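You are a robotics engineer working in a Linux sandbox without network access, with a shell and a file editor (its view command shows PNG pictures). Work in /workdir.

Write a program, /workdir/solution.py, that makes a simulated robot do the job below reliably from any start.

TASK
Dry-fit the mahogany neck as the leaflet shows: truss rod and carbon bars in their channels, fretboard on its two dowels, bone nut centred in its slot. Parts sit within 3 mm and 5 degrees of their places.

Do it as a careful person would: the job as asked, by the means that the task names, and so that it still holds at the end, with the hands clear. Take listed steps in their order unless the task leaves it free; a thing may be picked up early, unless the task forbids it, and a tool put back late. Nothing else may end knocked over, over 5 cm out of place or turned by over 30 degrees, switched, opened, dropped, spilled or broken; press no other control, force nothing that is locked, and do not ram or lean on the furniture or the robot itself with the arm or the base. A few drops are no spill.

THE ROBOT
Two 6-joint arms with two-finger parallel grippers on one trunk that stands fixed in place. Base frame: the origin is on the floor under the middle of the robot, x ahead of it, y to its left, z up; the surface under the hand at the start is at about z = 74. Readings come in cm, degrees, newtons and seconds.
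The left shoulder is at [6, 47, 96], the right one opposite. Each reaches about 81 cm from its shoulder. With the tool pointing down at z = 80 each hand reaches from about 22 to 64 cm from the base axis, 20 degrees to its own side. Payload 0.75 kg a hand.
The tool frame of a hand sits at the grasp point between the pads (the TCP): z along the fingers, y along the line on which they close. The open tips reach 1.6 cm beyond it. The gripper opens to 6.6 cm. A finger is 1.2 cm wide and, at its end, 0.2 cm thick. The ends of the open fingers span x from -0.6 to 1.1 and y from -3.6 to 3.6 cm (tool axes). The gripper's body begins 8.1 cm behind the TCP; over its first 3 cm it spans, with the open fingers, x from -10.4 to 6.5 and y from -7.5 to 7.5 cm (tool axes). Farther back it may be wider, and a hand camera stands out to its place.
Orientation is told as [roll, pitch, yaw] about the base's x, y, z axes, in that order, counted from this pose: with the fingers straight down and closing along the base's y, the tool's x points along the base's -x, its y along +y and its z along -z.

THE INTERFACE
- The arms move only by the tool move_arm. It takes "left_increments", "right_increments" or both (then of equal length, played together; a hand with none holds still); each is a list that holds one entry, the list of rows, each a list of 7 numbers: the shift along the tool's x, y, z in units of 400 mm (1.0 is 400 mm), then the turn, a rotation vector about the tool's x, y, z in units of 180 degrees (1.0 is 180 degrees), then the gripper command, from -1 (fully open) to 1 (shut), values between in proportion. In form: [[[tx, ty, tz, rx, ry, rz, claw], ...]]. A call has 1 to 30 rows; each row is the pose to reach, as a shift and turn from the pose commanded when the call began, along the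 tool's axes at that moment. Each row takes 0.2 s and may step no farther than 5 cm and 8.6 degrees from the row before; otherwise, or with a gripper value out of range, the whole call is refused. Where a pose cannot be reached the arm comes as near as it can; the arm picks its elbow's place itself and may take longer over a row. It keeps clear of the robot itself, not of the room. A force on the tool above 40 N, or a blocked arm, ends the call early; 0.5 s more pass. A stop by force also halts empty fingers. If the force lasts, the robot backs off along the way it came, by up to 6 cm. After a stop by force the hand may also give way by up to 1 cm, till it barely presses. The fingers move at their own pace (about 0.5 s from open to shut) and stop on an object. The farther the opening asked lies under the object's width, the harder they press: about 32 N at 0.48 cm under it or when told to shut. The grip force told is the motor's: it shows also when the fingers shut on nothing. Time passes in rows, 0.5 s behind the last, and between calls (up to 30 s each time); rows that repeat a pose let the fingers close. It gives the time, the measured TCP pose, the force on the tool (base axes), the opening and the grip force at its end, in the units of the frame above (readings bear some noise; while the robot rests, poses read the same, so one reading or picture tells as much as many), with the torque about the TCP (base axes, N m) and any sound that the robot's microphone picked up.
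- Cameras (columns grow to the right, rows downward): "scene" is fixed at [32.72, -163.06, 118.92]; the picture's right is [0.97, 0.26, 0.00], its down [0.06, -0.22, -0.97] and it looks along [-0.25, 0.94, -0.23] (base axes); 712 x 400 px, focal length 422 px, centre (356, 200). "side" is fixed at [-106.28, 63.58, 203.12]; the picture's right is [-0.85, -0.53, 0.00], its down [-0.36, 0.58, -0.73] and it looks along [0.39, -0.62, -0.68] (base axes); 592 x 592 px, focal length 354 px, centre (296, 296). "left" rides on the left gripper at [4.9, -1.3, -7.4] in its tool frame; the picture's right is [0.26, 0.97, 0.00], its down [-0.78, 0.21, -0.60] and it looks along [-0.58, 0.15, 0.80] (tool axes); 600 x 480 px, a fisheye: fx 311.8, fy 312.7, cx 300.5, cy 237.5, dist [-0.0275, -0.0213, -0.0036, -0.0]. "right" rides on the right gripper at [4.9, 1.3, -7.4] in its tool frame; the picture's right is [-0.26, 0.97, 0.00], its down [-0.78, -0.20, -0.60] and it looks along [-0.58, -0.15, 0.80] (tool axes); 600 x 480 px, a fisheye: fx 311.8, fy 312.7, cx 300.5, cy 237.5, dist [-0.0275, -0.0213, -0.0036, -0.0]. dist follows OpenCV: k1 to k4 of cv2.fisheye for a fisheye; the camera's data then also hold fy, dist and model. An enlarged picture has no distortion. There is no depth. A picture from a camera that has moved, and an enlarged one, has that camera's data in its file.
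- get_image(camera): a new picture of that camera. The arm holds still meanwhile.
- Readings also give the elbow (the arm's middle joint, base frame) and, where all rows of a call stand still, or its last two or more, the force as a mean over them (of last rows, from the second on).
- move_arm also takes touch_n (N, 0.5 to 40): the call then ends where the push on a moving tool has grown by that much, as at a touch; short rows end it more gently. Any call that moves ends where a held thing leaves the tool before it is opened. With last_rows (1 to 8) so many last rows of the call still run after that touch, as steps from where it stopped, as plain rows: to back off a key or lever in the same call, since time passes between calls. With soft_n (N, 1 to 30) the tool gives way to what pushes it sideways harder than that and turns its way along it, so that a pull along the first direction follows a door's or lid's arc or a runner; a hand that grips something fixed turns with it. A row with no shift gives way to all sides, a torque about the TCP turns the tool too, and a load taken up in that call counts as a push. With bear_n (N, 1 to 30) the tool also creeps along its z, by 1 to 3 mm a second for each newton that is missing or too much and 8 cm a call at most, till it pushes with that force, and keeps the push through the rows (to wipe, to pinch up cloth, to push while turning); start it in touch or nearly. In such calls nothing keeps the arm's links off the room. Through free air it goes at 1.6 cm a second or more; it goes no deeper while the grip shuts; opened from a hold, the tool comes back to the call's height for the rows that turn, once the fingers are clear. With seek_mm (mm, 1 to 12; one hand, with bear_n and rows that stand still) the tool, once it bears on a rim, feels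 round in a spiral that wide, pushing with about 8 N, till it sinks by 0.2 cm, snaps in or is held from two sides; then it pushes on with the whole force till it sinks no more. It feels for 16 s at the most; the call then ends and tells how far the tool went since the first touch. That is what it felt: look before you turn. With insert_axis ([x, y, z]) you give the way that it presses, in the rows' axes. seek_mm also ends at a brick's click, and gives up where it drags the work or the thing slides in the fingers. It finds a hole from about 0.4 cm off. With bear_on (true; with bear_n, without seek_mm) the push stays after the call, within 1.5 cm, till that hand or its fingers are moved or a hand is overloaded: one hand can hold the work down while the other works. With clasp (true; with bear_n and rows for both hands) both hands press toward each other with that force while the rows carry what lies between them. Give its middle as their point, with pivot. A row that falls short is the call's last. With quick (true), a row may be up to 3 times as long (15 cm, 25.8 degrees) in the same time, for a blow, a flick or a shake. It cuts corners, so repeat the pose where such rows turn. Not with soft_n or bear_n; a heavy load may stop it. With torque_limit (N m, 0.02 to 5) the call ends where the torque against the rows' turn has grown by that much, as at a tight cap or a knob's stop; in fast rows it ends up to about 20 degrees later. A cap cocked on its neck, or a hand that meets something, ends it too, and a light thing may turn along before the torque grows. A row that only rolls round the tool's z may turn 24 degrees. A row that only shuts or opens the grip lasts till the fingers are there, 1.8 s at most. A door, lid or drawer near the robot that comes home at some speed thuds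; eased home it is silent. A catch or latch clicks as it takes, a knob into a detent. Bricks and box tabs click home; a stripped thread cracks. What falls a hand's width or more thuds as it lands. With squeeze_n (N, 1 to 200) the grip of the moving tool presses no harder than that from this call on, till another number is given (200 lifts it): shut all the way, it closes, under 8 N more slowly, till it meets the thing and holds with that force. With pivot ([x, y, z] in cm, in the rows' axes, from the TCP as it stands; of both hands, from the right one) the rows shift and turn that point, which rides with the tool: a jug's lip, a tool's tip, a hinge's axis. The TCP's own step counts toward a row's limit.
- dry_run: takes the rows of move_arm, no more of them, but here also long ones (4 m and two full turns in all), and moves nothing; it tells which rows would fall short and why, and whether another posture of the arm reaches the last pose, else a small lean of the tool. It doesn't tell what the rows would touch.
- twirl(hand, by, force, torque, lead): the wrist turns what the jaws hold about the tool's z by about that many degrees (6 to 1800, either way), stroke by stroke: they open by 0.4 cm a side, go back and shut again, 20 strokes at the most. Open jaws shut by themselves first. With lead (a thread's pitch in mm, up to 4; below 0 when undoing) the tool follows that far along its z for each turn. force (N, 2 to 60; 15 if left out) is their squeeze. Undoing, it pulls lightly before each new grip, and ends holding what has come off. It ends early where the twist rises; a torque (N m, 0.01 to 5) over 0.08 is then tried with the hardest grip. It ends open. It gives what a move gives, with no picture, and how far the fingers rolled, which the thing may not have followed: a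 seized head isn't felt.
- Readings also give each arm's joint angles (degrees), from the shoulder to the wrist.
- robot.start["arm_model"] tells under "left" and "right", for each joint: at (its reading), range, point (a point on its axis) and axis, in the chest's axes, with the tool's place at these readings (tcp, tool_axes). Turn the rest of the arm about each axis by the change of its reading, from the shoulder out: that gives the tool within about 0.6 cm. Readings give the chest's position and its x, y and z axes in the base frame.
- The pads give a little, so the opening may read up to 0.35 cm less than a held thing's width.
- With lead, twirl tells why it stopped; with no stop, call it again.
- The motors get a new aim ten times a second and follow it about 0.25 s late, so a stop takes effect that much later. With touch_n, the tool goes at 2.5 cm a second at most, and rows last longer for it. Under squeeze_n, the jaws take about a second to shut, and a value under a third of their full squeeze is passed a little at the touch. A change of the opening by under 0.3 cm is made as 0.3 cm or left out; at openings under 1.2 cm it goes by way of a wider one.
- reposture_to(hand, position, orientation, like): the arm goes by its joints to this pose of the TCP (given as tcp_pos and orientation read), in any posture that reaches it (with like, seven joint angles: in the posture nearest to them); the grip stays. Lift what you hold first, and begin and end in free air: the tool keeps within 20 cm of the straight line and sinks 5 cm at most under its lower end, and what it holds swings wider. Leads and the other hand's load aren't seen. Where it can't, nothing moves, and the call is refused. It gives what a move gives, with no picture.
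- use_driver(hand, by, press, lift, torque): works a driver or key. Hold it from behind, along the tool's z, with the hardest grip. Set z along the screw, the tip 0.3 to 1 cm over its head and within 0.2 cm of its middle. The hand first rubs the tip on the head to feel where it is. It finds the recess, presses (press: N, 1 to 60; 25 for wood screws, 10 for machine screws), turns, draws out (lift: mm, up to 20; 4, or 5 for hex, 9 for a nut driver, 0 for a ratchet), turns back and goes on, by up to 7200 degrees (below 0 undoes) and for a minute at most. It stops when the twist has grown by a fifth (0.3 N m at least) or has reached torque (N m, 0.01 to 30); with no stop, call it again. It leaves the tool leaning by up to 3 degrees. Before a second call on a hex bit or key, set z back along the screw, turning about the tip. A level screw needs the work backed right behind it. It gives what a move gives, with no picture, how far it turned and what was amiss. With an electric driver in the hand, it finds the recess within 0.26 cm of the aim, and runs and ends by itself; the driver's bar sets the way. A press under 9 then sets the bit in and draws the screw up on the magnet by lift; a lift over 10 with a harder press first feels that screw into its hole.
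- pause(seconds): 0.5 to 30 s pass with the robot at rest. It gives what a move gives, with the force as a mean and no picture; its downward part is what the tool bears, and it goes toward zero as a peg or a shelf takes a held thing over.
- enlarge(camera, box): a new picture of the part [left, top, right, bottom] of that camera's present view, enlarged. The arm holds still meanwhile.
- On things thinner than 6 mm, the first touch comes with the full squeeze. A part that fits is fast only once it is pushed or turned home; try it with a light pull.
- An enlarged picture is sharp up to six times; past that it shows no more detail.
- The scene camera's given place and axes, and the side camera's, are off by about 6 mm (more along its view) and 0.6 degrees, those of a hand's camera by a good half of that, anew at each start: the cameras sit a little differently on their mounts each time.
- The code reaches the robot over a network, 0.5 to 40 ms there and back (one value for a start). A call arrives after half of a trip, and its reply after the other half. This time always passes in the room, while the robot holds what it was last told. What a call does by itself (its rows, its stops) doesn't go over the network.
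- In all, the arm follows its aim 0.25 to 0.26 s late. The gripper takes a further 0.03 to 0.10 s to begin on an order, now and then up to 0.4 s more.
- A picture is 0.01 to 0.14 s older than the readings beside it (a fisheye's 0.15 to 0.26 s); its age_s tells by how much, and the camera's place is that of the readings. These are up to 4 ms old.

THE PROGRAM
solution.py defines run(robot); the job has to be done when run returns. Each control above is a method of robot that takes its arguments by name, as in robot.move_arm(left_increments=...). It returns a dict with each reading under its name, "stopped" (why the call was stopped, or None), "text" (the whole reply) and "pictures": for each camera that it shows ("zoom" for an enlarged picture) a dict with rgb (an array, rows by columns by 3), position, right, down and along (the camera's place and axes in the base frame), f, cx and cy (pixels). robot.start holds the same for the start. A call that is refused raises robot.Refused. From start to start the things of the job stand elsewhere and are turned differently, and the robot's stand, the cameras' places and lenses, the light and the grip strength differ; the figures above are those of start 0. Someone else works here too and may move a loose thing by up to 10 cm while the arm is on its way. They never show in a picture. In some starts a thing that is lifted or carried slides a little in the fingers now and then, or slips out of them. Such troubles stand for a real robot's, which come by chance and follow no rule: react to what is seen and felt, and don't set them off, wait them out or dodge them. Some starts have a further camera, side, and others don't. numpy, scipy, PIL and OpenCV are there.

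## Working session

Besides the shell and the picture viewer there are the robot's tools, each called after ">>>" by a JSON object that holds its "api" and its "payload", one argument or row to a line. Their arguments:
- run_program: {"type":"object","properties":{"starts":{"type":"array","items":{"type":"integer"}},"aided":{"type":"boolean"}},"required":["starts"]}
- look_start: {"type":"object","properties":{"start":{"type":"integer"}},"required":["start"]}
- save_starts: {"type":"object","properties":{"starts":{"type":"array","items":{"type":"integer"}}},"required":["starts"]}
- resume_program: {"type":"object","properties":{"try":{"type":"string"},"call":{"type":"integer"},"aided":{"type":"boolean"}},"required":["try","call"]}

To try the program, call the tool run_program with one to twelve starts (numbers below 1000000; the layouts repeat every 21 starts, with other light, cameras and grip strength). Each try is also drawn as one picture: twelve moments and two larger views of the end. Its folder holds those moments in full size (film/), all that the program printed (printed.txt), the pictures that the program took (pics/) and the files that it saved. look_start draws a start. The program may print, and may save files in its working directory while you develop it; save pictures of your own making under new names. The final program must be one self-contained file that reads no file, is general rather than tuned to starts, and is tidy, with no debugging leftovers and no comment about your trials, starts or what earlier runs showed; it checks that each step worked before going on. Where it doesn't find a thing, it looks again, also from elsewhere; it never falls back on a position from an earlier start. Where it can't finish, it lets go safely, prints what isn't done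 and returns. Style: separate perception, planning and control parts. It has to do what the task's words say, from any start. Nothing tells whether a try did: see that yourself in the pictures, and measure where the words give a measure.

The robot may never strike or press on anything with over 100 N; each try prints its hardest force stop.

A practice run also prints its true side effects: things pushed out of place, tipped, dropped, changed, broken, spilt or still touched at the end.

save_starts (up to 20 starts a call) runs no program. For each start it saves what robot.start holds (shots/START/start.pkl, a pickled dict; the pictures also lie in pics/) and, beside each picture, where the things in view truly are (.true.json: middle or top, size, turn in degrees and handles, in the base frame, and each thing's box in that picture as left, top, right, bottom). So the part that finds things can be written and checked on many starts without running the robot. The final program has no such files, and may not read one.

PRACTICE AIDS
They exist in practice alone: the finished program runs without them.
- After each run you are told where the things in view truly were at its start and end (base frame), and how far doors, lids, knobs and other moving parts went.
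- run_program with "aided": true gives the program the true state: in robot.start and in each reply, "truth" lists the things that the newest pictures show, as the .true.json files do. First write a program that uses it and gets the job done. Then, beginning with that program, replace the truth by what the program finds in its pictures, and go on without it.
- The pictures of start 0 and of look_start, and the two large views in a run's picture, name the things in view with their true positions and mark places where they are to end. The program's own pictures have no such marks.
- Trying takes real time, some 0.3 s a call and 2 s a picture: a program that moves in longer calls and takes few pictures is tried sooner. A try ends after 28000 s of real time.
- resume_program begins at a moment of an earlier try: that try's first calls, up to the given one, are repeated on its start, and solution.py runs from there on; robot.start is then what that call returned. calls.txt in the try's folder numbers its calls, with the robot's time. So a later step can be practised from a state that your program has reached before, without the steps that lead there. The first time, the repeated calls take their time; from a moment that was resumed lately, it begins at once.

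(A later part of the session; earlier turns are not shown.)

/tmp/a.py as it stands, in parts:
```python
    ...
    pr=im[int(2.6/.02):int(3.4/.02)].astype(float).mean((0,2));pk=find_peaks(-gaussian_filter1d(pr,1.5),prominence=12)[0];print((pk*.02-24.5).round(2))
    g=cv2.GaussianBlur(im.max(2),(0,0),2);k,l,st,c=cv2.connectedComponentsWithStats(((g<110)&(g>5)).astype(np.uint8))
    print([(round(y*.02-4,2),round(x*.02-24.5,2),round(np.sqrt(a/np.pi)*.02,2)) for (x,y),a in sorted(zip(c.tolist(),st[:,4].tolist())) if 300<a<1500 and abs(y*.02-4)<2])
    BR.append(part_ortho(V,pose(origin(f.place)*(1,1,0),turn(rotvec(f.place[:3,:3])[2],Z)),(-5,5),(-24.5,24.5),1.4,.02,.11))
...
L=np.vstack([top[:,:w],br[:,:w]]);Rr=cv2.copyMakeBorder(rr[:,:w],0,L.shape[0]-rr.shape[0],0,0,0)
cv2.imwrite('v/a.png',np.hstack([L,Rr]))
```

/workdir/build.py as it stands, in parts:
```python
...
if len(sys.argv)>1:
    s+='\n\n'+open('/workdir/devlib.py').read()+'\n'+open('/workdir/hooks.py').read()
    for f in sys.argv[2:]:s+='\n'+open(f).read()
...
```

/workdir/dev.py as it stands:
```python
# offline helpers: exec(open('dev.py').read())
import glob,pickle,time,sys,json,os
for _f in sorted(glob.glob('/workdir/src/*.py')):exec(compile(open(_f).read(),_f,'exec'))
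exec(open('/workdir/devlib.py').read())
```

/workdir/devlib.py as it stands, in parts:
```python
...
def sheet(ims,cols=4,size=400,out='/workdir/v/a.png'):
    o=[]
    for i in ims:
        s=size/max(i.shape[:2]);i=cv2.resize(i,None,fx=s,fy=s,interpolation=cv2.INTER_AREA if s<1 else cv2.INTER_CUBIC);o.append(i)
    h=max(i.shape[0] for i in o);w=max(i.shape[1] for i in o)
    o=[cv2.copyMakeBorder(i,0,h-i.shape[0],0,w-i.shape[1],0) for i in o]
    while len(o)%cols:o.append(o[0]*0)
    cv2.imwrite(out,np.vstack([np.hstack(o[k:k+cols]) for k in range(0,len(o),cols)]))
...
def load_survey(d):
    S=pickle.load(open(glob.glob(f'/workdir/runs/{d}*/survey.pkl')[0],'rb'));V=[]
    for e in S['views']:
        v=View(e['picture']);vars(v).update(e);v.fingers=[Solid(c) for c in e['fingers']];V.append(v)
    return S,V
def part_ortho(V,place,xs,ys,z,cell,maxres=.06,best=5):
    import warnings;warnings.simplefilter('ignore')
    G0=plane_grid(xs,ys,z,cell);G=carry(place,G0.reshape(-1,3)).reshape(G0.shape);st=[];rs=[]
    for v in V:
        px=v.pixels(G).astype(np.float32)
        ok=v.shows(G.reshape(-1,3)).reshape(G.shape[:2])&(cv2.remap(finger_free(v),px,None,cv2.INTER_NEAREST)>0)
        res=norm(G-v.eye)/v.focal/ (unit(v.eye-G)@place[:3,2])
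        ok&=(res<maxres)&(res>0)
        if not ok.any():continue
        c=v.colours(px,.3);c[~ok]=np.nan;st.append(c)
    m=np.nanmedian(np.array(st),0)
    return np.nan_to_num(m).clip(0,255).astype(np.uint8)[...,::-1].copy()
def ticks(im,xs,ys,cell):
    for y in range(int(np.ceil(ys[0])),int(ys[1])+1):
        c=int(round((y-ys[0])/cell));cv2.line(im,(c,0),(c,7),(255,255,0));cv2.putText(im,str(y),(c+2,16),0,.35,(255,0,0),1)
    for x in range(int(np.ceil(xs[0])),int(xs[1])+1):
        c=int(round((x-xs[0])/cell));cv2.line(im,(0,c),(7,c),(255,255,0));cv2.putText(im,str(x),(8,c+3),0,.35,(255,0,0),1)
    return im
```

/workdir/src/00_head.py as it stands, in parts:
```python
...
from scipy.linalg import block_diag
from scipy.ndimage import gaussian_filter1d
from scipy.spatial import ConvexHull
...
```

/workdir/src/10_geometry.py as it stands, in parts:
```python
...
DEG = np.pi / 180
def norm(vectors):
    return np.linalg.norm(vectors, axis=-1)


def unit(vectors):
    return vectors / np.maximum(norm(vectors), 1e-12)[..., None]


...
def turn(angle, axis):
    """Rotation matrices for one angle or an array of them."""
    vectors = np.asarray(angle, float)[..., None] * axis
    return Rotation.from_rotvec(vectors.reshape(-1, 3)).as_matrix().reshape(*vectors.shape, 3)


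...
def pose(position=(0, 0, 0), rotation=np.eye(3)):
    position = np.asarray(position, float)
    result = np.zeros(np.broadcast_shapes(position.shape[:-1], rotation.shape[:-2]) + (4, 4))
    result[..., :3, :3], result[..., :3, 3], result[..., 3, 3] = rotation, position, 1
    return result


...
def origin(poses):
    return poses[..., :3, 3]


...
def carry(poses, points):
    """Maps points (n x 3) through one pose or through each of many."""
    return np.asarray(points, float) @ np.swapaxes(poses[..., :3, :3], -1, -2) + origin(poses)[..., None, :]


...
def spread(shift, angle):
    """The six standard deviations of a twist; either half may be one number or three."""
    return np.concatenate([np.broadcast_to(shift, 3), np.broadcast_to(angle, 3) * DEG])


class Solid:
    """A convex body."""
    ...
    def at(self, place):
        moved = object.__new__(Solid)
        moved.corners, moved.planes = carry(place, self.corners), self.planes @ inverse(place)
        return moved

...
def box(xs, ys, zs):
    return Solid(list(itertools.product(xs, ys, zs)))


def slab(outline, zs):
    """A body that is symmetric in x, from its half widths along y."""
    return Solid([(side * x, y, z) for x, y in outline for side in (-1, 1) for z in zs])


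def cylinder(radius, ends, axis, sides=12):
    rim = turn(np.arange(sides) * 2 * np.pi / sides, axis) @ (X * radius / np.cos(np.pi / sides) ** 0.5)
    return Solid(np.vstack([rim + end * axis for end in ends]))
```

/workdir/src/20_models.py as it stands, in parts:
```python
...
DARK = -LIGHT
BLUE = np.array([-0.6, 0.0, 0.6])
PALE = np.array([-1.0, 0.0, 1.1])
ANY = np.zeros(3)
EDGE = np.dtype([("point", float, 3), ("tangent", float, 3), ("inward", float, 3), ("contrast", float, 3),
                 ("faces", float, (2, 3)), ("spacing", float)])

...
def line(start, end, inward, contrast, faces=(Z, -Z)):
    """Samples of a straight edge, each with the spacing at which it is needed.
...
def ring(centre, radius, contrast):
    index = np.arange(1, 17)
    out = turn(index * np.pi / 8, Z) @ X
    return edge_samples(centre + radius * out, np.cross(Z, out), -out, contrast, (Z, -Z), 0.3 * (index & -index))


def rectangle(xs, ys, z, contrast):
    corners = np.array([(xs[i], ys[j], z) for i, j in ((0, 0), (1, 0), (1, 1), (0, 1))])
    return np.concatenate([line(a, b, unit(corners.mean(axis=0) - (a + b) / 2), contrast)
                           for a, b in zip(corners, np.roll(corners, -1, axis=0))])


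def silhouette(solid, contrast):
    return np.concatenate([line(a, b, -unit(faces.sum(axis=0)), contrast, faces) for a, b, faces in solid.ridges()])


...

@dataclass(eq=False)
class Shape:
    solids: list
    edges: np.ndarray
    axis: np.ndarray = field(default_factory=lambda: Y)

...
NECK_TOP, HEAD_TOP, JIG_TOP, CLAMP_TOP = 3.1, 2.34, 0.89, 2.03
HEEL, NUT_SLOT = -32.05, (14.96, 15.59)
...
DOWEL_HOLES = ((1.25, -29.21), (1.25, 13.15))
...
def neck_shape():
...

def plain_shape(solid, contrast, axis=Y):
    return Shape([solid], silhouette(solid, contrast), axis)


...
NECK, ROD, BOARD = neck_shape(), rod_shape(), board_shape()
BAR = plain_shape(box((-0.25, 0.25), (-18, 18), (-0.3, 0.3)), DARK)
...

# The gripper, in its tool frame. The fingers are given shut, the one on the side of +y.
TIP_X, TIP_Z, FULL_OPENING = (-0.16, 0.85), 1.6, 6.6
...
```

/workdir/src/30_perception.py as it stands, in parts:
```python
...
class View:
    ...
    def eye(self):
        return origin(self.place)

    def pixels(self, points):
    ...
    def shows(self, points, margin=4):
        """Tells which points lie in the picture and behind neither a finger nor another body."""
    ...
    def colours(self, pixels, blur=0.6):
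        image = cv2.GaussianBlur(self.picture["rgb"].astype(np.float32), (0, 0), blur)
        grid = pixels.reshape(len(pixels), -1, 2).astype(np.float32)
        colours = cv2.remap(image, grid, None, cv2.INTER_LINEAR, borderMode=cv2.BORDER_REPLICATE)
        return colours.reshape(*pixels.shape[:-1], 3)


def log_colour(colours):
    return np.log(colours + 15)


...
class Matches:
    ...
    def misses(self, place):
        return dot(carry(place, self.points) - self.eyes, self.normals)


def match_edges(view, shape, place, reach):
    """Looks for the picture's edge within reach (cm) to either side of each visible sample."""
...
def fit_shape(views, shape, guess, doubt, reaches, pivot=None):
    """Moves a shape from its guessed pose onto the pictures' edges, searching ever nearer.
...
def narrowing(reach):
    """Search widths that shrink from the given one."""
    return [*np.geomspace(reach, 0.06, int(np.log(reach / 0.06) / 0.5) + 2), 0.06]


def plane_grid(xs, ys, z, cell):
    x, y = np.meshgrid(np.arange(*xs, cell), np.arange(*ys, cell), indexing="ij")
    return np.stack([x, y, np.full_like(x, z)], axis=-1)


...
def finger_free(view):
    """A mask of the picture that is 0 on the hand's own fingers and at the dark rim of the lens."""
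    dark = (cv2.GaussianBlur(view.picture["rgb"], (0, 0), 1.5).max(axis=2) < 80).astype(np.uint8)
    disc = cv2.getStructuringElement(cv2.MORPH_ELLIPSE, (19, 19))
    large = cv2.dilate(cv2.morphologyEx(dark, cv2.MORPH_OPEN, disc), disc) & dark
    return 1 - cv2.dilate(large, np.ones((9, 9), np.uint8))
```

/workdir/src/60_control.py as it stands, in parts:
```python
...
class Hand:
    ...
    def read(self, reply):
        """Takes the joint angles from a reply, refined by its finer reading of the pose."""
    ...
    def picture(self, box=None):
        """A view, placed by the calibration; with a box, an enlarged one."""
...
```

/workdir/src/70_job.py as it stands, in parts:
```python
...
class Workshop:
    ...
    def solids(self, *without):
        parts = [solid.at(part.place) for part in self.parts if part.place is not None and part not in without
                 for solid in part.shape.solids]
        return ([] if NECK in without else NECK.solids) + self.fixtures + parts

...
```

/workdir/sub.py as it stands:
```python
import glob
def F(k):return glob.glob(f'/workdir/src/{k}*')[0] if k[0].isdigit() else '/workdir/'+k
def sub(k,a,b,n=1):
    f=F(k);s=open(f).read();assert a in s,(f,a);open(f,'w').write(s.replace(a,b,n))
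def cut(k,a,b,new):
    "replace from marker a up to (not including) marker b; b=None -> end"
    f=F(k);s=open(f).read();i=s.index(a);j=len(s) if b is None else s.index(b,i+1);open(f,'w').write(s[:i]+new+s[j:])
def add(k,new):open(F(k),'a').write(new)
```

View /workdir/v/a.png

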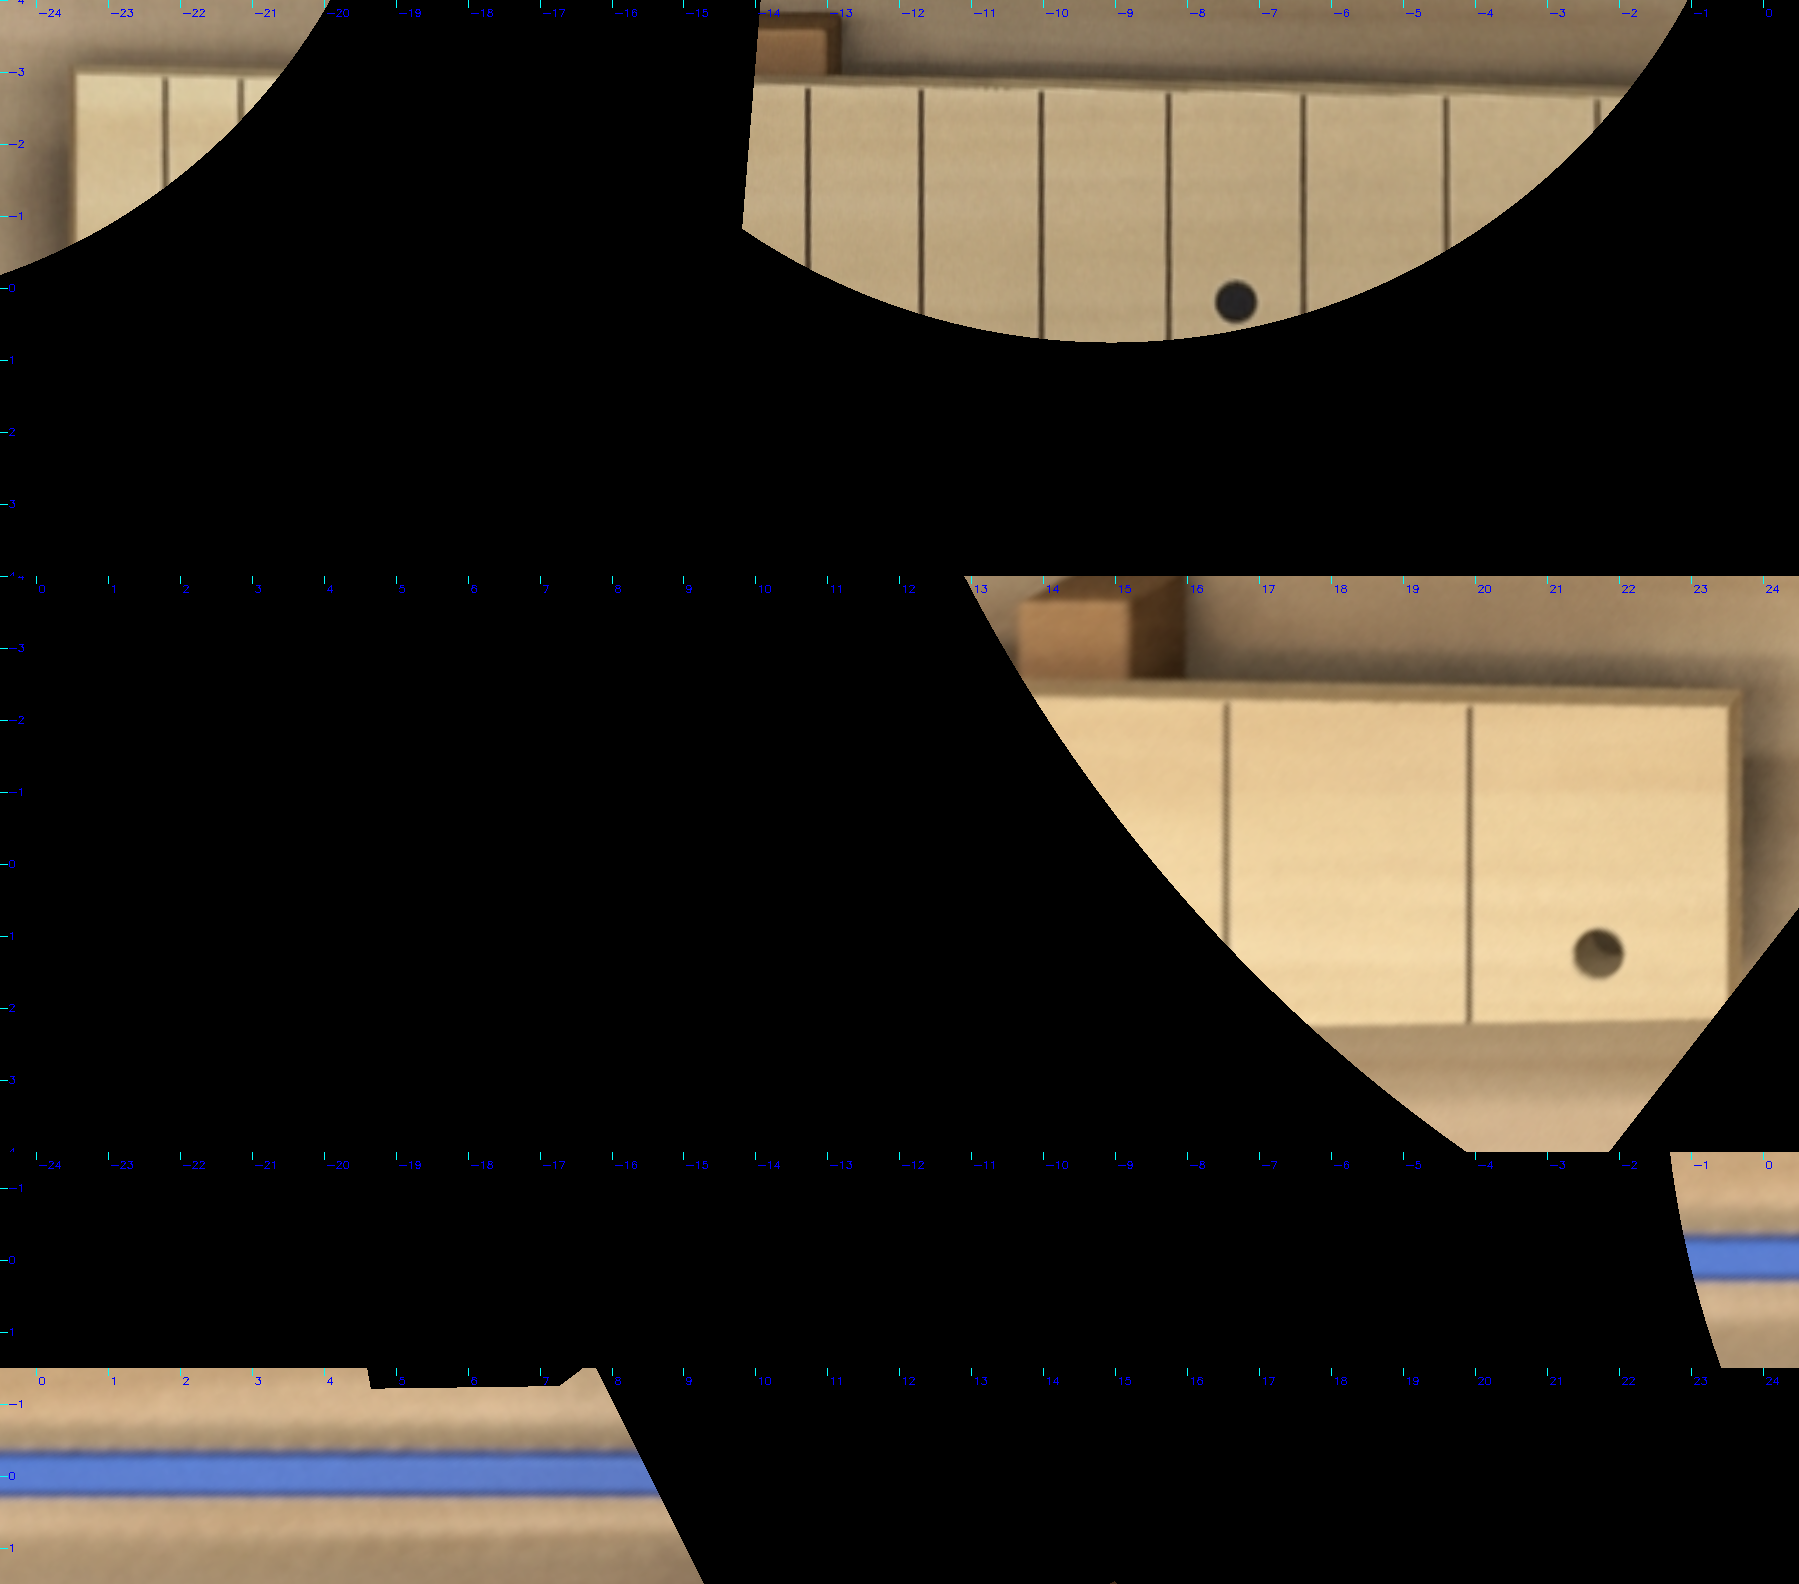

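```bash
cd /workdir && python3 - <<'EOF'
exec(open('/workdir/sub.py').read())
cut('devlib.py','def part_ortho','def ticks','''def part_ortho(V,place,xs,ys,z,cell,maxres=.06):
    import warnings;warnings.simplefilter('ignore')
    G0=plane_grid(xs,ys,z,cell);GG=carry(place,G0.reshape(-1,3)).reshape(G0.shape);out=[];FF=[finger_free(v) for v in V]
    for k in range(0,GG.shape[1],200):
        G=GG[:,k:k+200];st=[np.full(G.shape,np.nan,np.float32)]
        C=G[::5,::5]
        for v,ff in zip(V,FF):
            res=norm(C-v.eye)/v.focal/(unit(v.eye-C)@place[:3,2])
            if not((res<maxres)&(res>0)).any():continue
            ok=v.shows(C.reshape(-1,3)).reshape(C.shape[:2])&(res<maxres)&(res>0)
            if not ok.any():continue
            px=v.pixels(G).astype(np.float32)
            ok=np.kron(ok,np.ones((5,5),bool))[:G.shape[0],:G.shape[1]]&(cv2.remap(ff,px,None,cv2.INTER_NEAREST)>0)
            c=v.colours(px,.3);c[~ok]=np.nan;st.append(c)
        out.append(np.nanmedian(np.array(st),0))
    return np.nan_to_num(np.hstack(out)).clip(0,255).astype(np.uint8)[...,::-1].copy()
''')
EOF
sed -i 's/\.02,\.11/.04,.11/g; s#/\.02#/.04#g; s/\*\.02/*.04/g; s/,\.02)/,.04)/g; s/300<a<1500/70<a<400/; s/(0,0),2)/(0,0),1)/; s/pr,1.5/pr,.8/' /tmp/a.py && sed -i "s/cv2.imwrite('v\/a.png',np.hstack(\[L,Rr\]))/cv2.imwrite('v\/a.png',cv2.resize(np.hstack([L,Rr]),None,fx=1.7,fy=1.7))/" /tmp/a.py && time timeout 400 python3 /tmp/a.py
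```

```text
board [-0.05   0.033  0.005] [ 0.018  0.586 -0.081] 0.7642893272635306 0.7252535007242877
[-23.62 -22.26 -21.18 -20.06 -18.9  -17.62 -16.3  -14.9  -13.38 -11.78 -10.06  -8.3   -6.42  -4.42  -2.34  -0.1    2.3    4.82   7.5   10.34  13.34  16.54  19.9   23.98]
[(1.15, -20.63, np.float64(0.27)), (1.2, -18.25, np.float64(0.24)), (1.21, -15.59, np.float64(0.24)), (1.19, -12.56, np.float64(0.25)), (0.22, -7.36, np.float64(0.25)), (1.15, -7.35, np.float64(0.26)), (1.24, -1.21, np.float64(0.23)), (1.22, 3.55, np.float64(0.22)), (1.25, 8.9, np.float64(0.25)), (1.26, 14.92, np.float64(0.25)), (1.18, 21.7, np.float64(0.25)), (-1.01, 23.99, np.float64(0.19))]
rod [ 0.015 -0.013 -0.062] [ 0.016 -0.946 -2.672] 0.8552238805970149 0.6363636363636364
bar [ 0.001 -0.025  0.017] [ 0.063 -0.025 -2.631] 0.8884723523898782 1.0
board [-0.008  0.067 -0.038] [-0.131  0.92  -0.762] 0.7981522956326987 0.7556018759770714
[-23.66 -22.22 -21.18 -20.06 -18.86 -17.62 -16.26 -14.86 -13.38 -11.78 -10.1   -8.34  -6.46  -4.46  -2.34  -0.1    2.3    4.82   7.5   10.34  11.46  13.34  16.54  19.94  23.98]
[(1.13, -20.62, np.float64(0.23)), (1.21, -18.24, np.float64(0.2)), (1.2, -15.57, np.float64(0.21)), (1.17, -12.57, np.float64(0.23)), (0.21, -7.39, np.float64(0.23)), (1.15, -7.39, np.float64(0.23)), (1.21, -1.22, np.float64(0.23)), (1.22, 3.55, np.float64(0.23)), (1.22, 8.92, np.float64(0.24)), (1.22, 14.96, np.float64(0.23)), (1.16, 21.76, np.float64(0.25))]
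rod [-0.005  0.016 -0.043] [ 0.101 -0.711 -0.679] 0.9013452914798207 0.6078431372549019
bar [-0.017 -0.     0.005] [ 0.122  0.041 -0.632] 0.895364238410596 1.0
board [0.044 0.093 0.005] [0.049 0.639 0.128] 0.781055900621118 0.7514705882352941
[-22.26 -21.18 -20.06 -18.9  -17.62 -16.3  -14.9  -13.38 -11.82 -10.14  -8.38  -6.46  -4.42  -2.26  -0.02   2.34   4.86   7.54  10.34  13.34  16.5   19.86  23.58]
[(-0.89, -24.47, np.float64(0.2)), (1.19, -20.62, np.float64(0.26)), (1.22, -18.26, np.float64(0.21)), (1.21, -15.59, np.float64(0.22)), (1.2, -12.62, np.float64(0.22)), (1.19, -7.42, np.float64(0.22)), (0.23, -7.4, np.float64(0.21)), (1.16, -1.18, np.float64(0.23)), (1.18, 3.59, np.float64(0.24)), (1.2, 8.93, np.float64(0.23)), (1.21, 14.93, np.float64(0.24)), (1.18, 21.67, np.float64(0.26))]
rod [ 0.043 -0.008 -0.063] [ 0.103 -0.392  3.533] 0.8121673003802281 0.5
bar [-0.06   0.053  0.001] [0.034 0.5   3.539] 0.884990253411306 1.0
board [ 0.011  0.006 -0.023] [0.121 0.543 3.784] 0.7991946308724832 0.7432291666666667
[-23.58 -22.18 -21.14 -20.06 -18.86 -17.62 -16.3  -14.86 -13.38 -11.78 -10.1   -8.34  -6.42  -4.42  -2.3   -0.06   2.34   4.86   7.5   10.34  13.38  16.5   19.9   23.94]
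[(1.16, -20.57, np.float64(0.27)), (1.23, -18.22, np.float64(0.26)), (1.24, -15.56, np.float64(0.25)), (1.24, -12.58, np.float64(0.25)), (1.25, -7.39, np.float64(0.25)), (0.3, -7.38, np.float64(0.25)), (1.22, -1.19, np.float64(0.25)), (1.23, 3.58, np.float64(0.25)), (1.24, 8.9, np.float64(0.24)), (1.23, 14.92, np.float64(0.25)), (1.2, 21.68, np.float64(0.28))]
rod [-0.002 -0.001 -0.087] [ 0.104 -1.38   3.588] 0.8380386329866271 0.49
bar [-0.011 -0.05   0.025] [0.086 0.112 3.616] 0.9126506024096386 1.0
(200, 450, 3) (350, 450, 3) (250, 450, 3)
real	0m27.041s
user	0m28.371s
sys	0m0.814s
```

View /workdir/v/a.png

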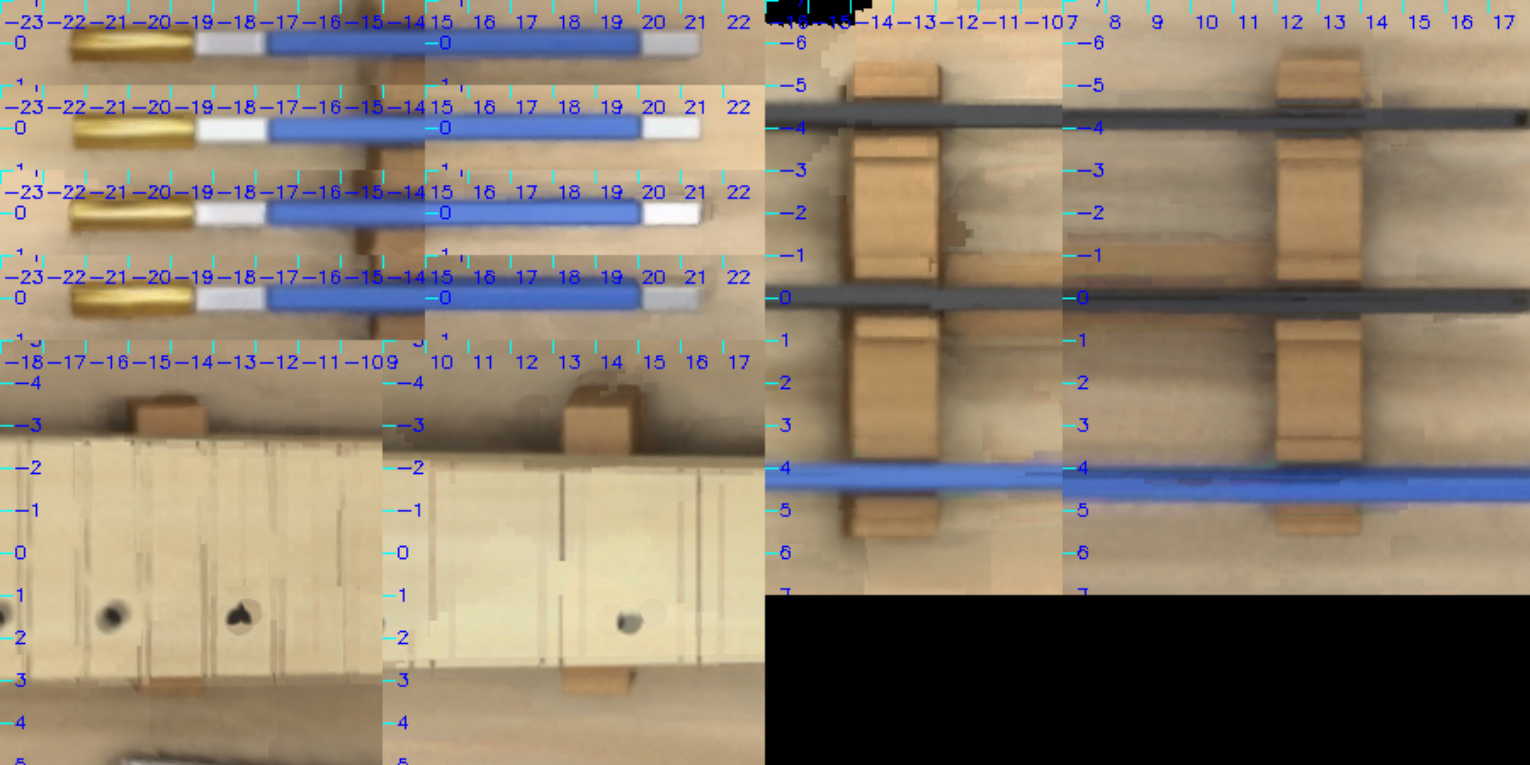

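```bash
cd /workdir && cat > /tmp/a.py <<'EOF'
exec(open('/workdir/dev.py').read())
TR={'5':((58,-15.4),(69.5,-21.9,-90),(49.9,-21.6,-93),(45.7,-21.4,-93)),'6':((53,4.6),(64.1,-2,-91),(41.5,-3.3,-91),(37.3,-3.2,-91)),
'18':((53,-15.4),(63.8,-28.8,-90),(43.8,-20.2,-87),(39.7,-20.5,-87)),'7':((63,-15.4),(74.9,-28.6,-86),(54.5,-22,-86),(50.3,-22.2,-86))}
# per-edge offsets of a box silhouette, solved linearly
for s,(n,b,r,m) in TR.items():
    S,V=load_survey('017_start'+s);V=[v for v in V if v.focal>400]
    for v in V:v.screens=NECK.solids
    T=lambda p,z:pose((p[0]-n[0],p[1]-n[1],z),turn((p[2]+90)*DEG,Z))
    for name,sh,g,hw,hh in(('rod',Shape([ROD.solids[0]],silhouette(ROD.solids[0],BLUE)),T(r,1.85),.3,.45),('bar',BAR,T(m,1.7),.25,.3)):
        f=fit_shape(V,sh,g,spread((.3,.02,.3),(1,.01,1)),narrowing(.3));A=[];B=[]
        for v in V:
            M=match_edges(v,sh,f.place,.12)
            if M is None:continue
            k=M.found&~M.crosswise;nl=M.normals[k]@f.place[:3,:3];p=M.points[k]
            A.append(np.c_[nl[:,0],nl[:,2],nl[:,0]*p[:,1],nl[:,2]*p[:,1],nl[:,0]*np.sign(p[:,0]),nl[:,2]*np.sign(p[:,2])]);B.append(-M.misses(f.place)[k])
        A=np.vstack(A);B=np.concatenate(B);w=np.ones(len(B))
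        for _ in range(8):x=np.linalg.lstsq(A*w[:,None],B*w,rcond=None)[0];w=1/np.hypot(.02,A@x-B)
        print(s,name,'zc %.3f w %.3f h %.3f'%(f.place[2,3]+x[1],2*(hw+x[4]),2*(hh+x[5])),len(B),np.median(abs(A@x-B)).round(3))
EOF
timeout 300 python3 /tmp/a.py
```

```text
5 rod zc 1.843 w 0.564 h 0.718 205 0.007
5 bar zc 1.707 w 0.521 h 0.519 210 0.005
6 rod zc 1.920 w 0.621 h 0.412 220 0.006
6 bar zc 1.652 w 0.522 h 0.518 143 0.006
18 rod zc 1.899 w 0.489 h 0.853 267 0.017
18 bar zc 1.643 w 0.565 h 0.584 265 0.011
7 rod zc 1.878 w 0.549 h 0.724 371 0.006
7 bar zc 1.761 w 0.518 h 0.521 388 0.008
```

```bash
cd /workdir && cat > /tmp/p.py <<'EOF'
exec(open('/workdir/sub.py').read())
sub('10','''def slab(outline, zs):''','''def stick(width, ys, height, bevel):
    """A bar along y whose long edges are bevelled."""
    return Solid([(sx * (width / 2 - dx), y, sz * (height / 2 - dz)) for sx in (-1, 1) for sz in (-1, 1) for y in ys
                  for dx, dz in ((bevel, 0), (0, bevel))])


def slab(outline, zs):''')
sub('20','''@dataclass(eq=False)
class Shape:
    solids: list
    edges: np.ndarray
''','''def probes(colour, weight, xs, ys, zs=(0,)):
    """Points at which a colour speaks for a shape (weight above 0) or against it: x, y, z, colour, weight."""
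    points = np.array(list(itertools.product(xs, ys, zs)), float)
    return np.column_stack([points, np.tile((colour, weight / len(points)), (len(points), 1))])


def streak(colour, start, end, flank):
    """Probes for a coloured line along y with none of that colour beside it or beyond its ends."""
    along, beyond = np.linspace(start + 0.2, end - 0.2, int(np.clip((end - start) * 4, 6, 90))), (0.6, 0.9, 1.2)
    return np.vstack([probes(colour, 1, [0], along), probes(colour, -0.8, (-flank, flank), along),
                      probes(colour, -0.4, [0], [*np.subtract(start, beyond), *np.add(end, beyond)])])


@dataclass(eq=False)
class Shape:
    solids: list
    edges: np.ndarray
    probes: np.ndarray = None
''')
sub('20','''ANY = np.zeros(3)
''','''ANY = np.zeros(3)
BLACK, AZURE, WHITE, BROWN = range(4)
''')
cut('20','def plain_shape','# The gripper, in its tool frame','''def plain_shape(solid, contrast, marks, axis=Y):
    return Shape([solid], silhouette(solid, contrast), marks, axis)


def rod_shape():
    sleeve = (-16.75, 20.0)
    body, brass = stick(0.6, sleeve, 0.9, 0.08), cylinder(0.45, (-21.4, -18.4), Y)
    ends = [stick(0.6, ys, 0.9, 0.08) for ys in ((-18.4, sleeve[0]), (sleeve[1], 21.4))]
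    edges = [silhouette(body, BLUE), silhouette(ends[1], PALE), silhouette(brass, -BLUE)]
    edges += [line((-0.22, y, 0.45), (0.22, y, 0.45), side * Y, BLUE) for y, side in zip((-18.4, *sleeve), (1, 1, -1))]
    marks = np.vstack([streak(AZURE, *sleeve, 0.9), probes(BROWN, 0.2, [0], np.linspace(-21, -18.8, 8))])
    return Shape([body, *ends, brass], np.concatenate(edges), marks)


BOARD_LENGTH, SCALE_LENGTH = 47.0, 63.6
BOARD_Y = NUT_SLOT[0] - BOARD_LENGTH / 2


def board_half_width(y):
    return np.interp(y, (-BOARD_LENGTH / 2, BOARD_LENGTH / 2), (2.9, 2.15))


def board_shape():
    body = slab([(board_half_width(y), y) for y in (-BOARD_LENGTH / 2, BOARD_LENGTH / 2)], (-0.3, 0.3))
    frets = BOARD_LENGTH / 2 - SCALE_LENGTH * (1 - 2 ** (-np.arange(23) / 12))
    fields = (frets[:-1] + frets[1:]) / 2
    dots = fields[[2, 4, 6, 8, 11, 14, 16, 18]]
    edges = [silhouette(body, ANY), ring((0.22, fields[11], 0.3), 0.29, DARK)]
    edges += [ring((x, y - BOARD_Y, 0.3), 0.35, DARK) for x, y in DOWEL_HOLES]
    edges += [ring((1.22, y, 0.3), 0.29, DARK) for y in dots]
    for y, side in itertools.product(frets[1:], (-1, 1)):
        edges.append(line((-2, y + side * 0.045, 0.3), (2, y + side * 0.045, 0.3), -side * Y, DARK))
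    marks = [probes(BLACK, 1.3, [1.22], dots, [0.3]), probes(BLACK, -1.3, [1.22], [*(dots - 1), *(dots + 1)], [0.3])]
    return Shape([body], np.concatenate(edges), np.vstack(marks))


def rest_shape(half_width, spans, top):
    """Two cross bars on a low spine."""
    bars = [box((-half_width, half_width), ys, (0, top)) for ys in (spans, np.negative(spans))]
    across, middle = np.linspace(-half_width + 0.4, half_width - 0.4, 20), np.mean(spans)
    marks = [probes(BROWN, 1.2, across, (-middle, middle), [1.2]),
             probes(BROWN, -1.2, across, np.outer((-1, 1), (middle - 2, middle + 2)).ravel(), [1.2])]
    edges = [rectangle((-half_width, half_width), sorted(ys), 1.4, -BLUE) for ys in (spans, np.negative(spans))]
    return Shape([*bars, box((-1.1, 1.1), (-middle, middle), (0, 0.65))], np.concatenate(edges), np.vstack(marks))


def block_shape():
    inner, outer = np.linspace(-4, 4, 9), (-5.3, 5.3)
    marks = [probes(BROWN, 1, inner, inner, [0.6]), probes(BROWN, -0.5, inner, outer, [0.6]),
             probes(BROWN, -0.5, outer, inner, [0.6])]
    return plain_shape(box((-4.5, 4.5), (-4.5, 4.5), (-1, 1)), -BLUE, np.vstack(marks))


def dowel_shape():
    heights = (-0.6, -0.2, 0.2, 0.6)
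    marks = [probes(BLACK, 1, [0], [0], heights), probes(BLACK, -0.6, (-0.8, 0.8), [0], heights),
             probes(BLACK, -0.6, [0], (-0.8, 0.8), heights), probes(BLACK, -0.3, [0], [0], (1.6, 2.0))]
    return plain_shape(cylinder(0.3, (-0.9, 0.9), Z), DARK, np.vstack(marks), Z)


NECK, ROD, BOARD, DOWEL, BLOCK = neck_shape(), rod_shape(), board_shape(), dowel_shape(), block_shape()
BAR = plain_shape(stick(0.5, (-18, 18), 0.6, 0.04), DARK, streak(BLACK, -18, 18, 0.8))
NUT = plain_shape(box((-0.25, 0.25), (-2.15, 2.15), (-0.6, 0.6)), PALE, streak(WHITE, -2.15, 2.15, 1.2))
ROD_REST, BOARD_REST = rest_shape(5.6, (12, 14), 1.6), rest_shape(3.45, (13.2, 14.8), 1.4)

''')
add('30','''

def ramp(values, low, high):
    return np.clip((values - low) / (high - low), 0, 1)


def colour_classes(view):
    """How black, azure, white and brown each pixel is, judged against the bench's wood; None if that is not seen."""
    bench = plane_grid((-24, 16), (-36, 35), 0, 0.7).reshape(-1, 3)
    bench = bench[view.shows(bench)]
    if len(bench) < 60:
        return None
    wood = np.median(log_colour(view.colours(view.pixels(bench)[None]))[0], axis=0)
    colour = log_colour(cv2.GaussianBlur(view.picture["rgb"].astype(np.float32), (0, 0), 0.7)) - wood
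    light, cool = colour[..., 0], colour[..., 2] - colour[..., 0]
    neutral = ramp(cool, 0.95, 0.75)
    return np.stack([ramp(light, -0.45, -0.8) * ramp(cool, -0.05, 0.15) * neutral, ramp(cool, 0.7, 1.0),
                     ramp(cool, 0.1, 0.24) * ramp(light, -0.6, -0.4) * neutral, ramp(cool, -0.06, -0.18)], axis=-1)


class Chart:
    """The space just above the bench in cells, each with the share of views that see a colour there."""
    CELL, LEVEL = 0.2, 0.4
    LOW, HIGH = np.array([-27, -40, 0.2]), np.array([27, 38, 4.3])

    def __init__(self, views):
        coarse = plane_grid(*np.transpose([self.LOW[:2] + 0.5, self.HIGH[:2]]), 0, 1.0)
        self.levels = np.arange(self.LOW[2], self.HIGH[2], self.LEVEL)
        size = (5 * coarse.shape[1], 5 * coarse.shape[0])
        sums = np.zeros((len(self.levels), *size[::-1], 4), np.float32)
        self.cover = np.zeros(sums.shape[:-1], np.float32)
        for view in views:
            classes, clear = colour_classes(view), finger_free(view).astype(np.float32)
            for level, z in enumerate(self.levels if classes is not None else ()):
                points = coarse + z * Z
                weight = ramp(norm(points - view.eye) ** 2 / view.focal / (view.eye[2] - z), 0.26, 0.12)
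                weight[weight > 0] *= view.shows(points[weight > 0])
                pixels = cv2.resize(view.pixels(points).astype(np.float32), size)
                weight = cv2.resize(weight.astype(np.float32), size) * cv2.remap(clear, pixels, None, cv2.INTER_NEAREST)
                sums[level] += cv2.remap(classes.astype(np.float32), pixels, None, cv2.INTER_LINEAR) * weight[..., None]
                self.cover[level] += weight
        self.shares = sums / (self.cover[..., None] + 0.6)

    def scores(self, marks, places):
        """How well the colours bear out a shape at each of many poses."""
        cells = (carry(places, marks[:, :3]) - self.LOW) / (self.CELL, self.CELL, self.LEVEL) - (0.5, 0.5, 0)
        index = [cells[..., 2].clip(0), cells[..., 0], cells[..., 1], np.broadcast_to(marks[:, 3], cells.shape[:-1])]
        return map_coordinates(self.shares, index, order=1) @ marks[:, 4]

    def peaks(self, marks, yaws, count):
        """The best (x, y, yaw) for probes, on the chart as seen from above."""
        flat = self.shares.max(axis=0)
        best, best_yaw = np.full(flat.shape[:2], -1.0), np.zeros(flat.shape[:2])
        for yaw in yaws:
            cells = np.round((marks[:, :3] @ turn(yaw, Z).T)[:, :2] / self.CELL).astype(int)
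            half, score = abs(cells).max(axis=0), 0
            for colour in np.unique(marks[:, 3]):
                kernel, chosen = np.zeros(2 * half + 1, np.float32), marks[:, 3] == colour
                np.add.at(kernel, tuple((cells[chosen] + half).T), marks[chosen, 4])
                score = score + cv2.filter2D(flat[..., int(colour)], -1, kernel, borderType=cv2.BORDER_CONSTANT)
            best_yaw[score > best] = yaw
            best = np.maximum(best, score)
        cells = np.argwhere(best == maximum_filter(best, 7))
        cells = cells[np.argsort(-best[tuple(cells.T)])[:count]]
        return [(*(self.LOW[:2] + (cell + 0.5) * self.CELL), best_yaw[tuple(cell)]) for cell in cells]

    def search(self, shape, attitudes, yaws, tilts, count):
        """Likely poses of a shape, as (score, pose), the best first."""
        found = []
        for attitude in attitudes:
            marks = shape.probes.copy()
            marks[:, :3] = marks[:, :3] @ attitude.T
            for x, y, yaw in self.peaks(marks, yaws * DEG, count):
                turned = turn(yaw, Z) @ turn(np.array(tilts) * DEG, X) @ attitude
                lowest = carry(pose(rotation=turned), shape.corners)[..., 2].min(axis=-1)
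                lifts = np.arange(0, NECK_TOP + 0.7, 0.1)[:, None] - lowest
                places = pose((x, y, 0) + lifts[..., None] * Z, turned).reshape(-1, 4, 4)
                scores = self.scores(shape.probes, places)
                found.append((scores.max(), places[scores.argmax()]))
        return sorted(found, key=lambda entry: -entry[0])
''')
sub('00','from scipy.ndimage import gaussian_filter1d','from scipy.ndimage import gaussian_filter1d, map_coordinates, maximum_filter')
EOF
python3 /tmp/p.py && cat > /tmp/a.py <<'EOF'
exec(open('/workdir/dev.py').read())
ims=[];I=[np.eye(3)]
for d in('5','6','18','7'):
    S,V=load_survey('017_start'+d);t=time.time()
    for v in V:v.screens=NECK.solids[:3]
    C=Chart(V);print(d,time.time()-t)
    f=C.shares.max(0);ims.append((np.clip(f@np.array([[0,1,0],[1,0,0],[1,1,1],[0,.1,.4]]),0,1)*255).astype(np.uint8))
    for n,sh,att,yaws,tilts,c in(('rod',ROD,I,np.arange(0,360,1.),np.arange(-4,4.1,.5),2),('bar',BAR,I,np.arange(0,180,1.),np.arange(-4,4.1,.5),12),('board',BOARD,I,np.arange(0,360,1.),[0],3),
        ('dowel',DOWEL,I,np.zeros(1),[0],30),('ldowel',DOWEL,[turn(np.pi/2,X)],np.arange(0,180,20.),[0],10),('nut',NUT,I,np.arange(0,180,5.),np.arange(-40,41,5),6),('block',BLOCK,I,np.arange(0,90,3.),[0],3),('rest',ROD_REST,I,np.arange(0,180,2.),[0],3)):
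        t=time.time();R=C.search(sh,att,yaws,tilts,c)
        print('  ',n,'%.1fs'%(time.time()-t),' | '.join('%.2f (%.1f %.1f %.1f) y%.0f t%.0f'%(s,*origin(p),np.arctan2(p[1,0],p[0,0])/DEG,np.arcsin(p[2,1])/DEG) for s,p in R[:4]))
sheet(ims,2,700)
EOF
timeout 500 python3 /tmp/a.py
```

```text
5 2.4415524005889893
   rod 2.9s 1.05 (-8.1 -6.3 1.9) y-3 t0 | 0.91 (-7.9 -2.9 1.9) y177 t1
   bar 0.9s 0.83 (-12.3 -6.1 1.8) y177 t0 | 0.75 (-16.5 -6.1 1.6) y177 t-1 | 0.63 (-12.1 -3.7 1.8) y178 t0 | 0.62 (-12.1 -2.1 1.8) y178 t0
   board 1.5s 0.45 (11.3 -6.5 1.9) y0 t0 | 0.29 (-15.3 -13.9 1.5) y-119 t0 | 0.23 (-16.5 -16.5 1.5) y-59 t0
   dowel 0.0s 0.56 (-5.3 21.1 1.2) y0 t0 | 0.49 (-21.1 33.7 0.9) y0 t0 | 0.47 (-22.3 35.1 3.6) y0 t0 | 0.46 (-21.1 32.7 3.6) y0 t0
   ldowel 0.0s 0.59 (-17.1 -22.5 1.8) y0 t90 | 0.49 (-13.1 -23.3 1.8) y0 t90 | 0.46 (-26.3 30.5 3.4) y0 t90 | 0.46 (-12.9 -19.7 1.8) y160 t90
   nut 0.2s 0.86 (-10.3 4.7 2.0) y175 t-25 | 0.77 (13.3 37.3 3.2) y70 t-30 | 0.70 (15.9 37.1 3.2) y110 t30 | 0.62 (17.9 37.1 3.4) y70 t-25
   block 0.2s 0.81 (-13.7 24.5 1.0) y6 t0 | 0.44 (-1.3 -29.3 2.8) y6 t0 | 0.40 (0.1 -29.9 2.8) y3 t0
   rest 0.4s 0.63 (-12.3 -6.3 0.0) y176 t0 | 0.52 (5.7 -25.5 1.0) y178 t0 | 0.51 (6.9 -25.5 1.8) y176 t0
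6 2.2793188095092773
   rod 3.0s 1.07 (-11.5 -7.7 1.9) y0 t-0 | 0.85 (-11.5 -4.1 1.9) y179 t-1
   bar 0.9s 0.80 (-15.7 -7.5 1.7) y179 t-1 | 0.75 (-19.9 -7.5 1.7) y179 t-1 | 0.57 (-19.9 -3.9 1.8) y179 t1 | 0.50 (-20.1 -11.5 1.5) y1 t-2
   board 1.5s 0.45 (11.1 -6.5 1.5) y-1 t0 | 0.23 (-10.1 -2.9 1.1) y-58 t0 | 0.15 (-22.1 0.9 3.9) y-8 t0
   dowel 0.0s 0.53 (-23.3 -14.7 3.6) y0 t0 | 0.51 (-20.1 14.7 2.0) y0 t0 | 0.50 (-23.1 -19.5 3.6) y0 t0 | 0.49 (-19.7 9.9 1.8) y0 t0
   ldowel 0.0s 0.38 (-15.9 -19.7 1.4) y160 t90 | 0.35 (-15.5 5.9 1.8) y20 t90 | 0.28 (-15.7 -18.1 2.6) y160 t90 | 0.25 (-15.7 -17.1 2.2) y20 t90
   nut 0.2s 0.86 (-4.3 37.3 2.9) y105 t30 | 0.84 (9.1 37.3 3.5) y105 t20 | 0.83 (-7.1 37.3 2.9) y105 t30 | 0.77 (-17.1 37.3 3.2) y75 t-30
   block 0.1s 0.75 (-13.9 24.1 1.0) y3 t0 | 0.51 (-13.3 21.5 2.4) y3 t0 | 0.42 (0.1 -29.9 2.8) y3 t0
   rest 0.4s 0.70 (-15.9 -8.1 0.0) y178 t0 | 0.52 (3.5 -25.5 1.4) y2 t0 | 0.52 (5.9 -25.5 1.4) y178 t0
18 2.286808967590332
   rod 3.0s 0.99 (-9.1 -4.9 1.9) y4 t0 | 0.83 (-9.3 -1.7 1.9) y-176 t-0
   bar 0.9s 0.78 (-13.3 -5.3 1.8) y4 t0 | 0.74 (-17.5 -5.3 1.8) y4 t0 | 0.63 (-13.5 -2.5 1.8) y4 t0 | 0.59 (-17.7 -2.9 2.1) y3 t-0
   board 1.5s 0.57 (10.9 -13.3 1.5) y0 t0 | 0.22 (-26.7 27.3 0.3) y9 t0 | 0.17 (-23.1 18.9 0.3) y-172 t0
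   dowel 0.0s 0.76 (-25.1 19.5 1.2) y0 t0 | 0.72 (-7.7 27.5 1.6) y0 t0 | 0.60 (-23.7 20.5 3.6) y0 t0 | 0.58 (-24.9 21.9 2.8) y0 t0
   ldowel 0.0s 0.60 (-16.3 -21.9 2.2) y0 t90 | 0.59 (-12.3 -22.3 1.8) y0 t90 | 0.39 (-26.3 17.9 3.4) y0 t90 | 0.27 (-25.1 22.1 1.8) y0 t90
   nut 0.2s 0.75 (7.7 2.5 2.0) y175 t20 | 0.70 (0.3 37.1 3.2) y65 t-30 | 0.70 (-1.9 37.1 3.2) y115 t30 | 0.69 (1.9 37.1 3.0) y65 t-35
   block 0.2s 0.76 (-13.9 24.7 1.0) y3 t0 | 0.50 (0.1 29.1 2.4) y3 t0 | 0.45 (0.1 29.9 2.0) y87 t0
   rest 0.4s 0.74 (-13.3 -4.5 0.2) y4 t0 | 0.52 (1.7 -25.3 1.8) y178 t0 | 0.51 (0.7 -25.5 2.2) y176 t0
7 2.25667405128479
   rod 2.9s 1.08 (-8.5 -6.7 1.9) y4 t0 | 0.88 (-8.7 -3.3 1.9) y-177 t1
   bar 0.9s 0.84 (-12.7 -6.9 1.8) y4 t0 | 0.77 (-16.9 -6.7 1.8) y4 t0 | 0.65 (-12.9 -4.1 1.9) y3 t-0 | 0.61 (-12.5 -9.3 1.8) y4 t0
   board 1.5s 0.32 (11.9 -13.3 1.9) y3 t0 | 0.31 (-14.7 -14.3 1.5) y-118 t0 | 0.16 (10.1 -13.5 1.9) y10 t0
   dowel 0.0s 0.59 (-15.5 17.9 1.6) y0 t0 | 0.55 (-14.7 -6.3 1.2) y0 t0 | 0.49 (-11.5 -24.1 1.8) y0 t0 | 0.47 (-26.5 -9.1 3.6) y0 t0
   ldowel 0.0s 0.47 (-11.5 -24.1 1.8) y0 t90 | 0.41 (-15.9 -24.3 1.4) y20 t90 | 0.41 (-11.9 -19.5 1.8) y160 t90 | 0.40 (-11.9 -20.9 1.8) y20 t90
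   nut 0.2s 0.83 (-15.7 32.3 1.3) y110 t-5 | 0.52 (5.3 37.7 3.5) y80 t-20 | 0.51 (7.1 37.7 3.5) y80 t-20 | 0.51 (-7.7 -23.3 2.8) y10 t35
   block 0.1s 0.88 (-13.5 24.7 1.0) y87 t0 | 0.57 (-13.5 22.9 1.0) y3 t0 | 0.35 (0.7 -29.5 2.8) y81 t0
   rest 0.4s 0.67 (-12.5 -7.3 0.0) y4 t0 | 0.51 (3.1 -25.5 2.2) y4 t0 | 0.51 (-1.9 -25.5 3.0) y4 t0
```

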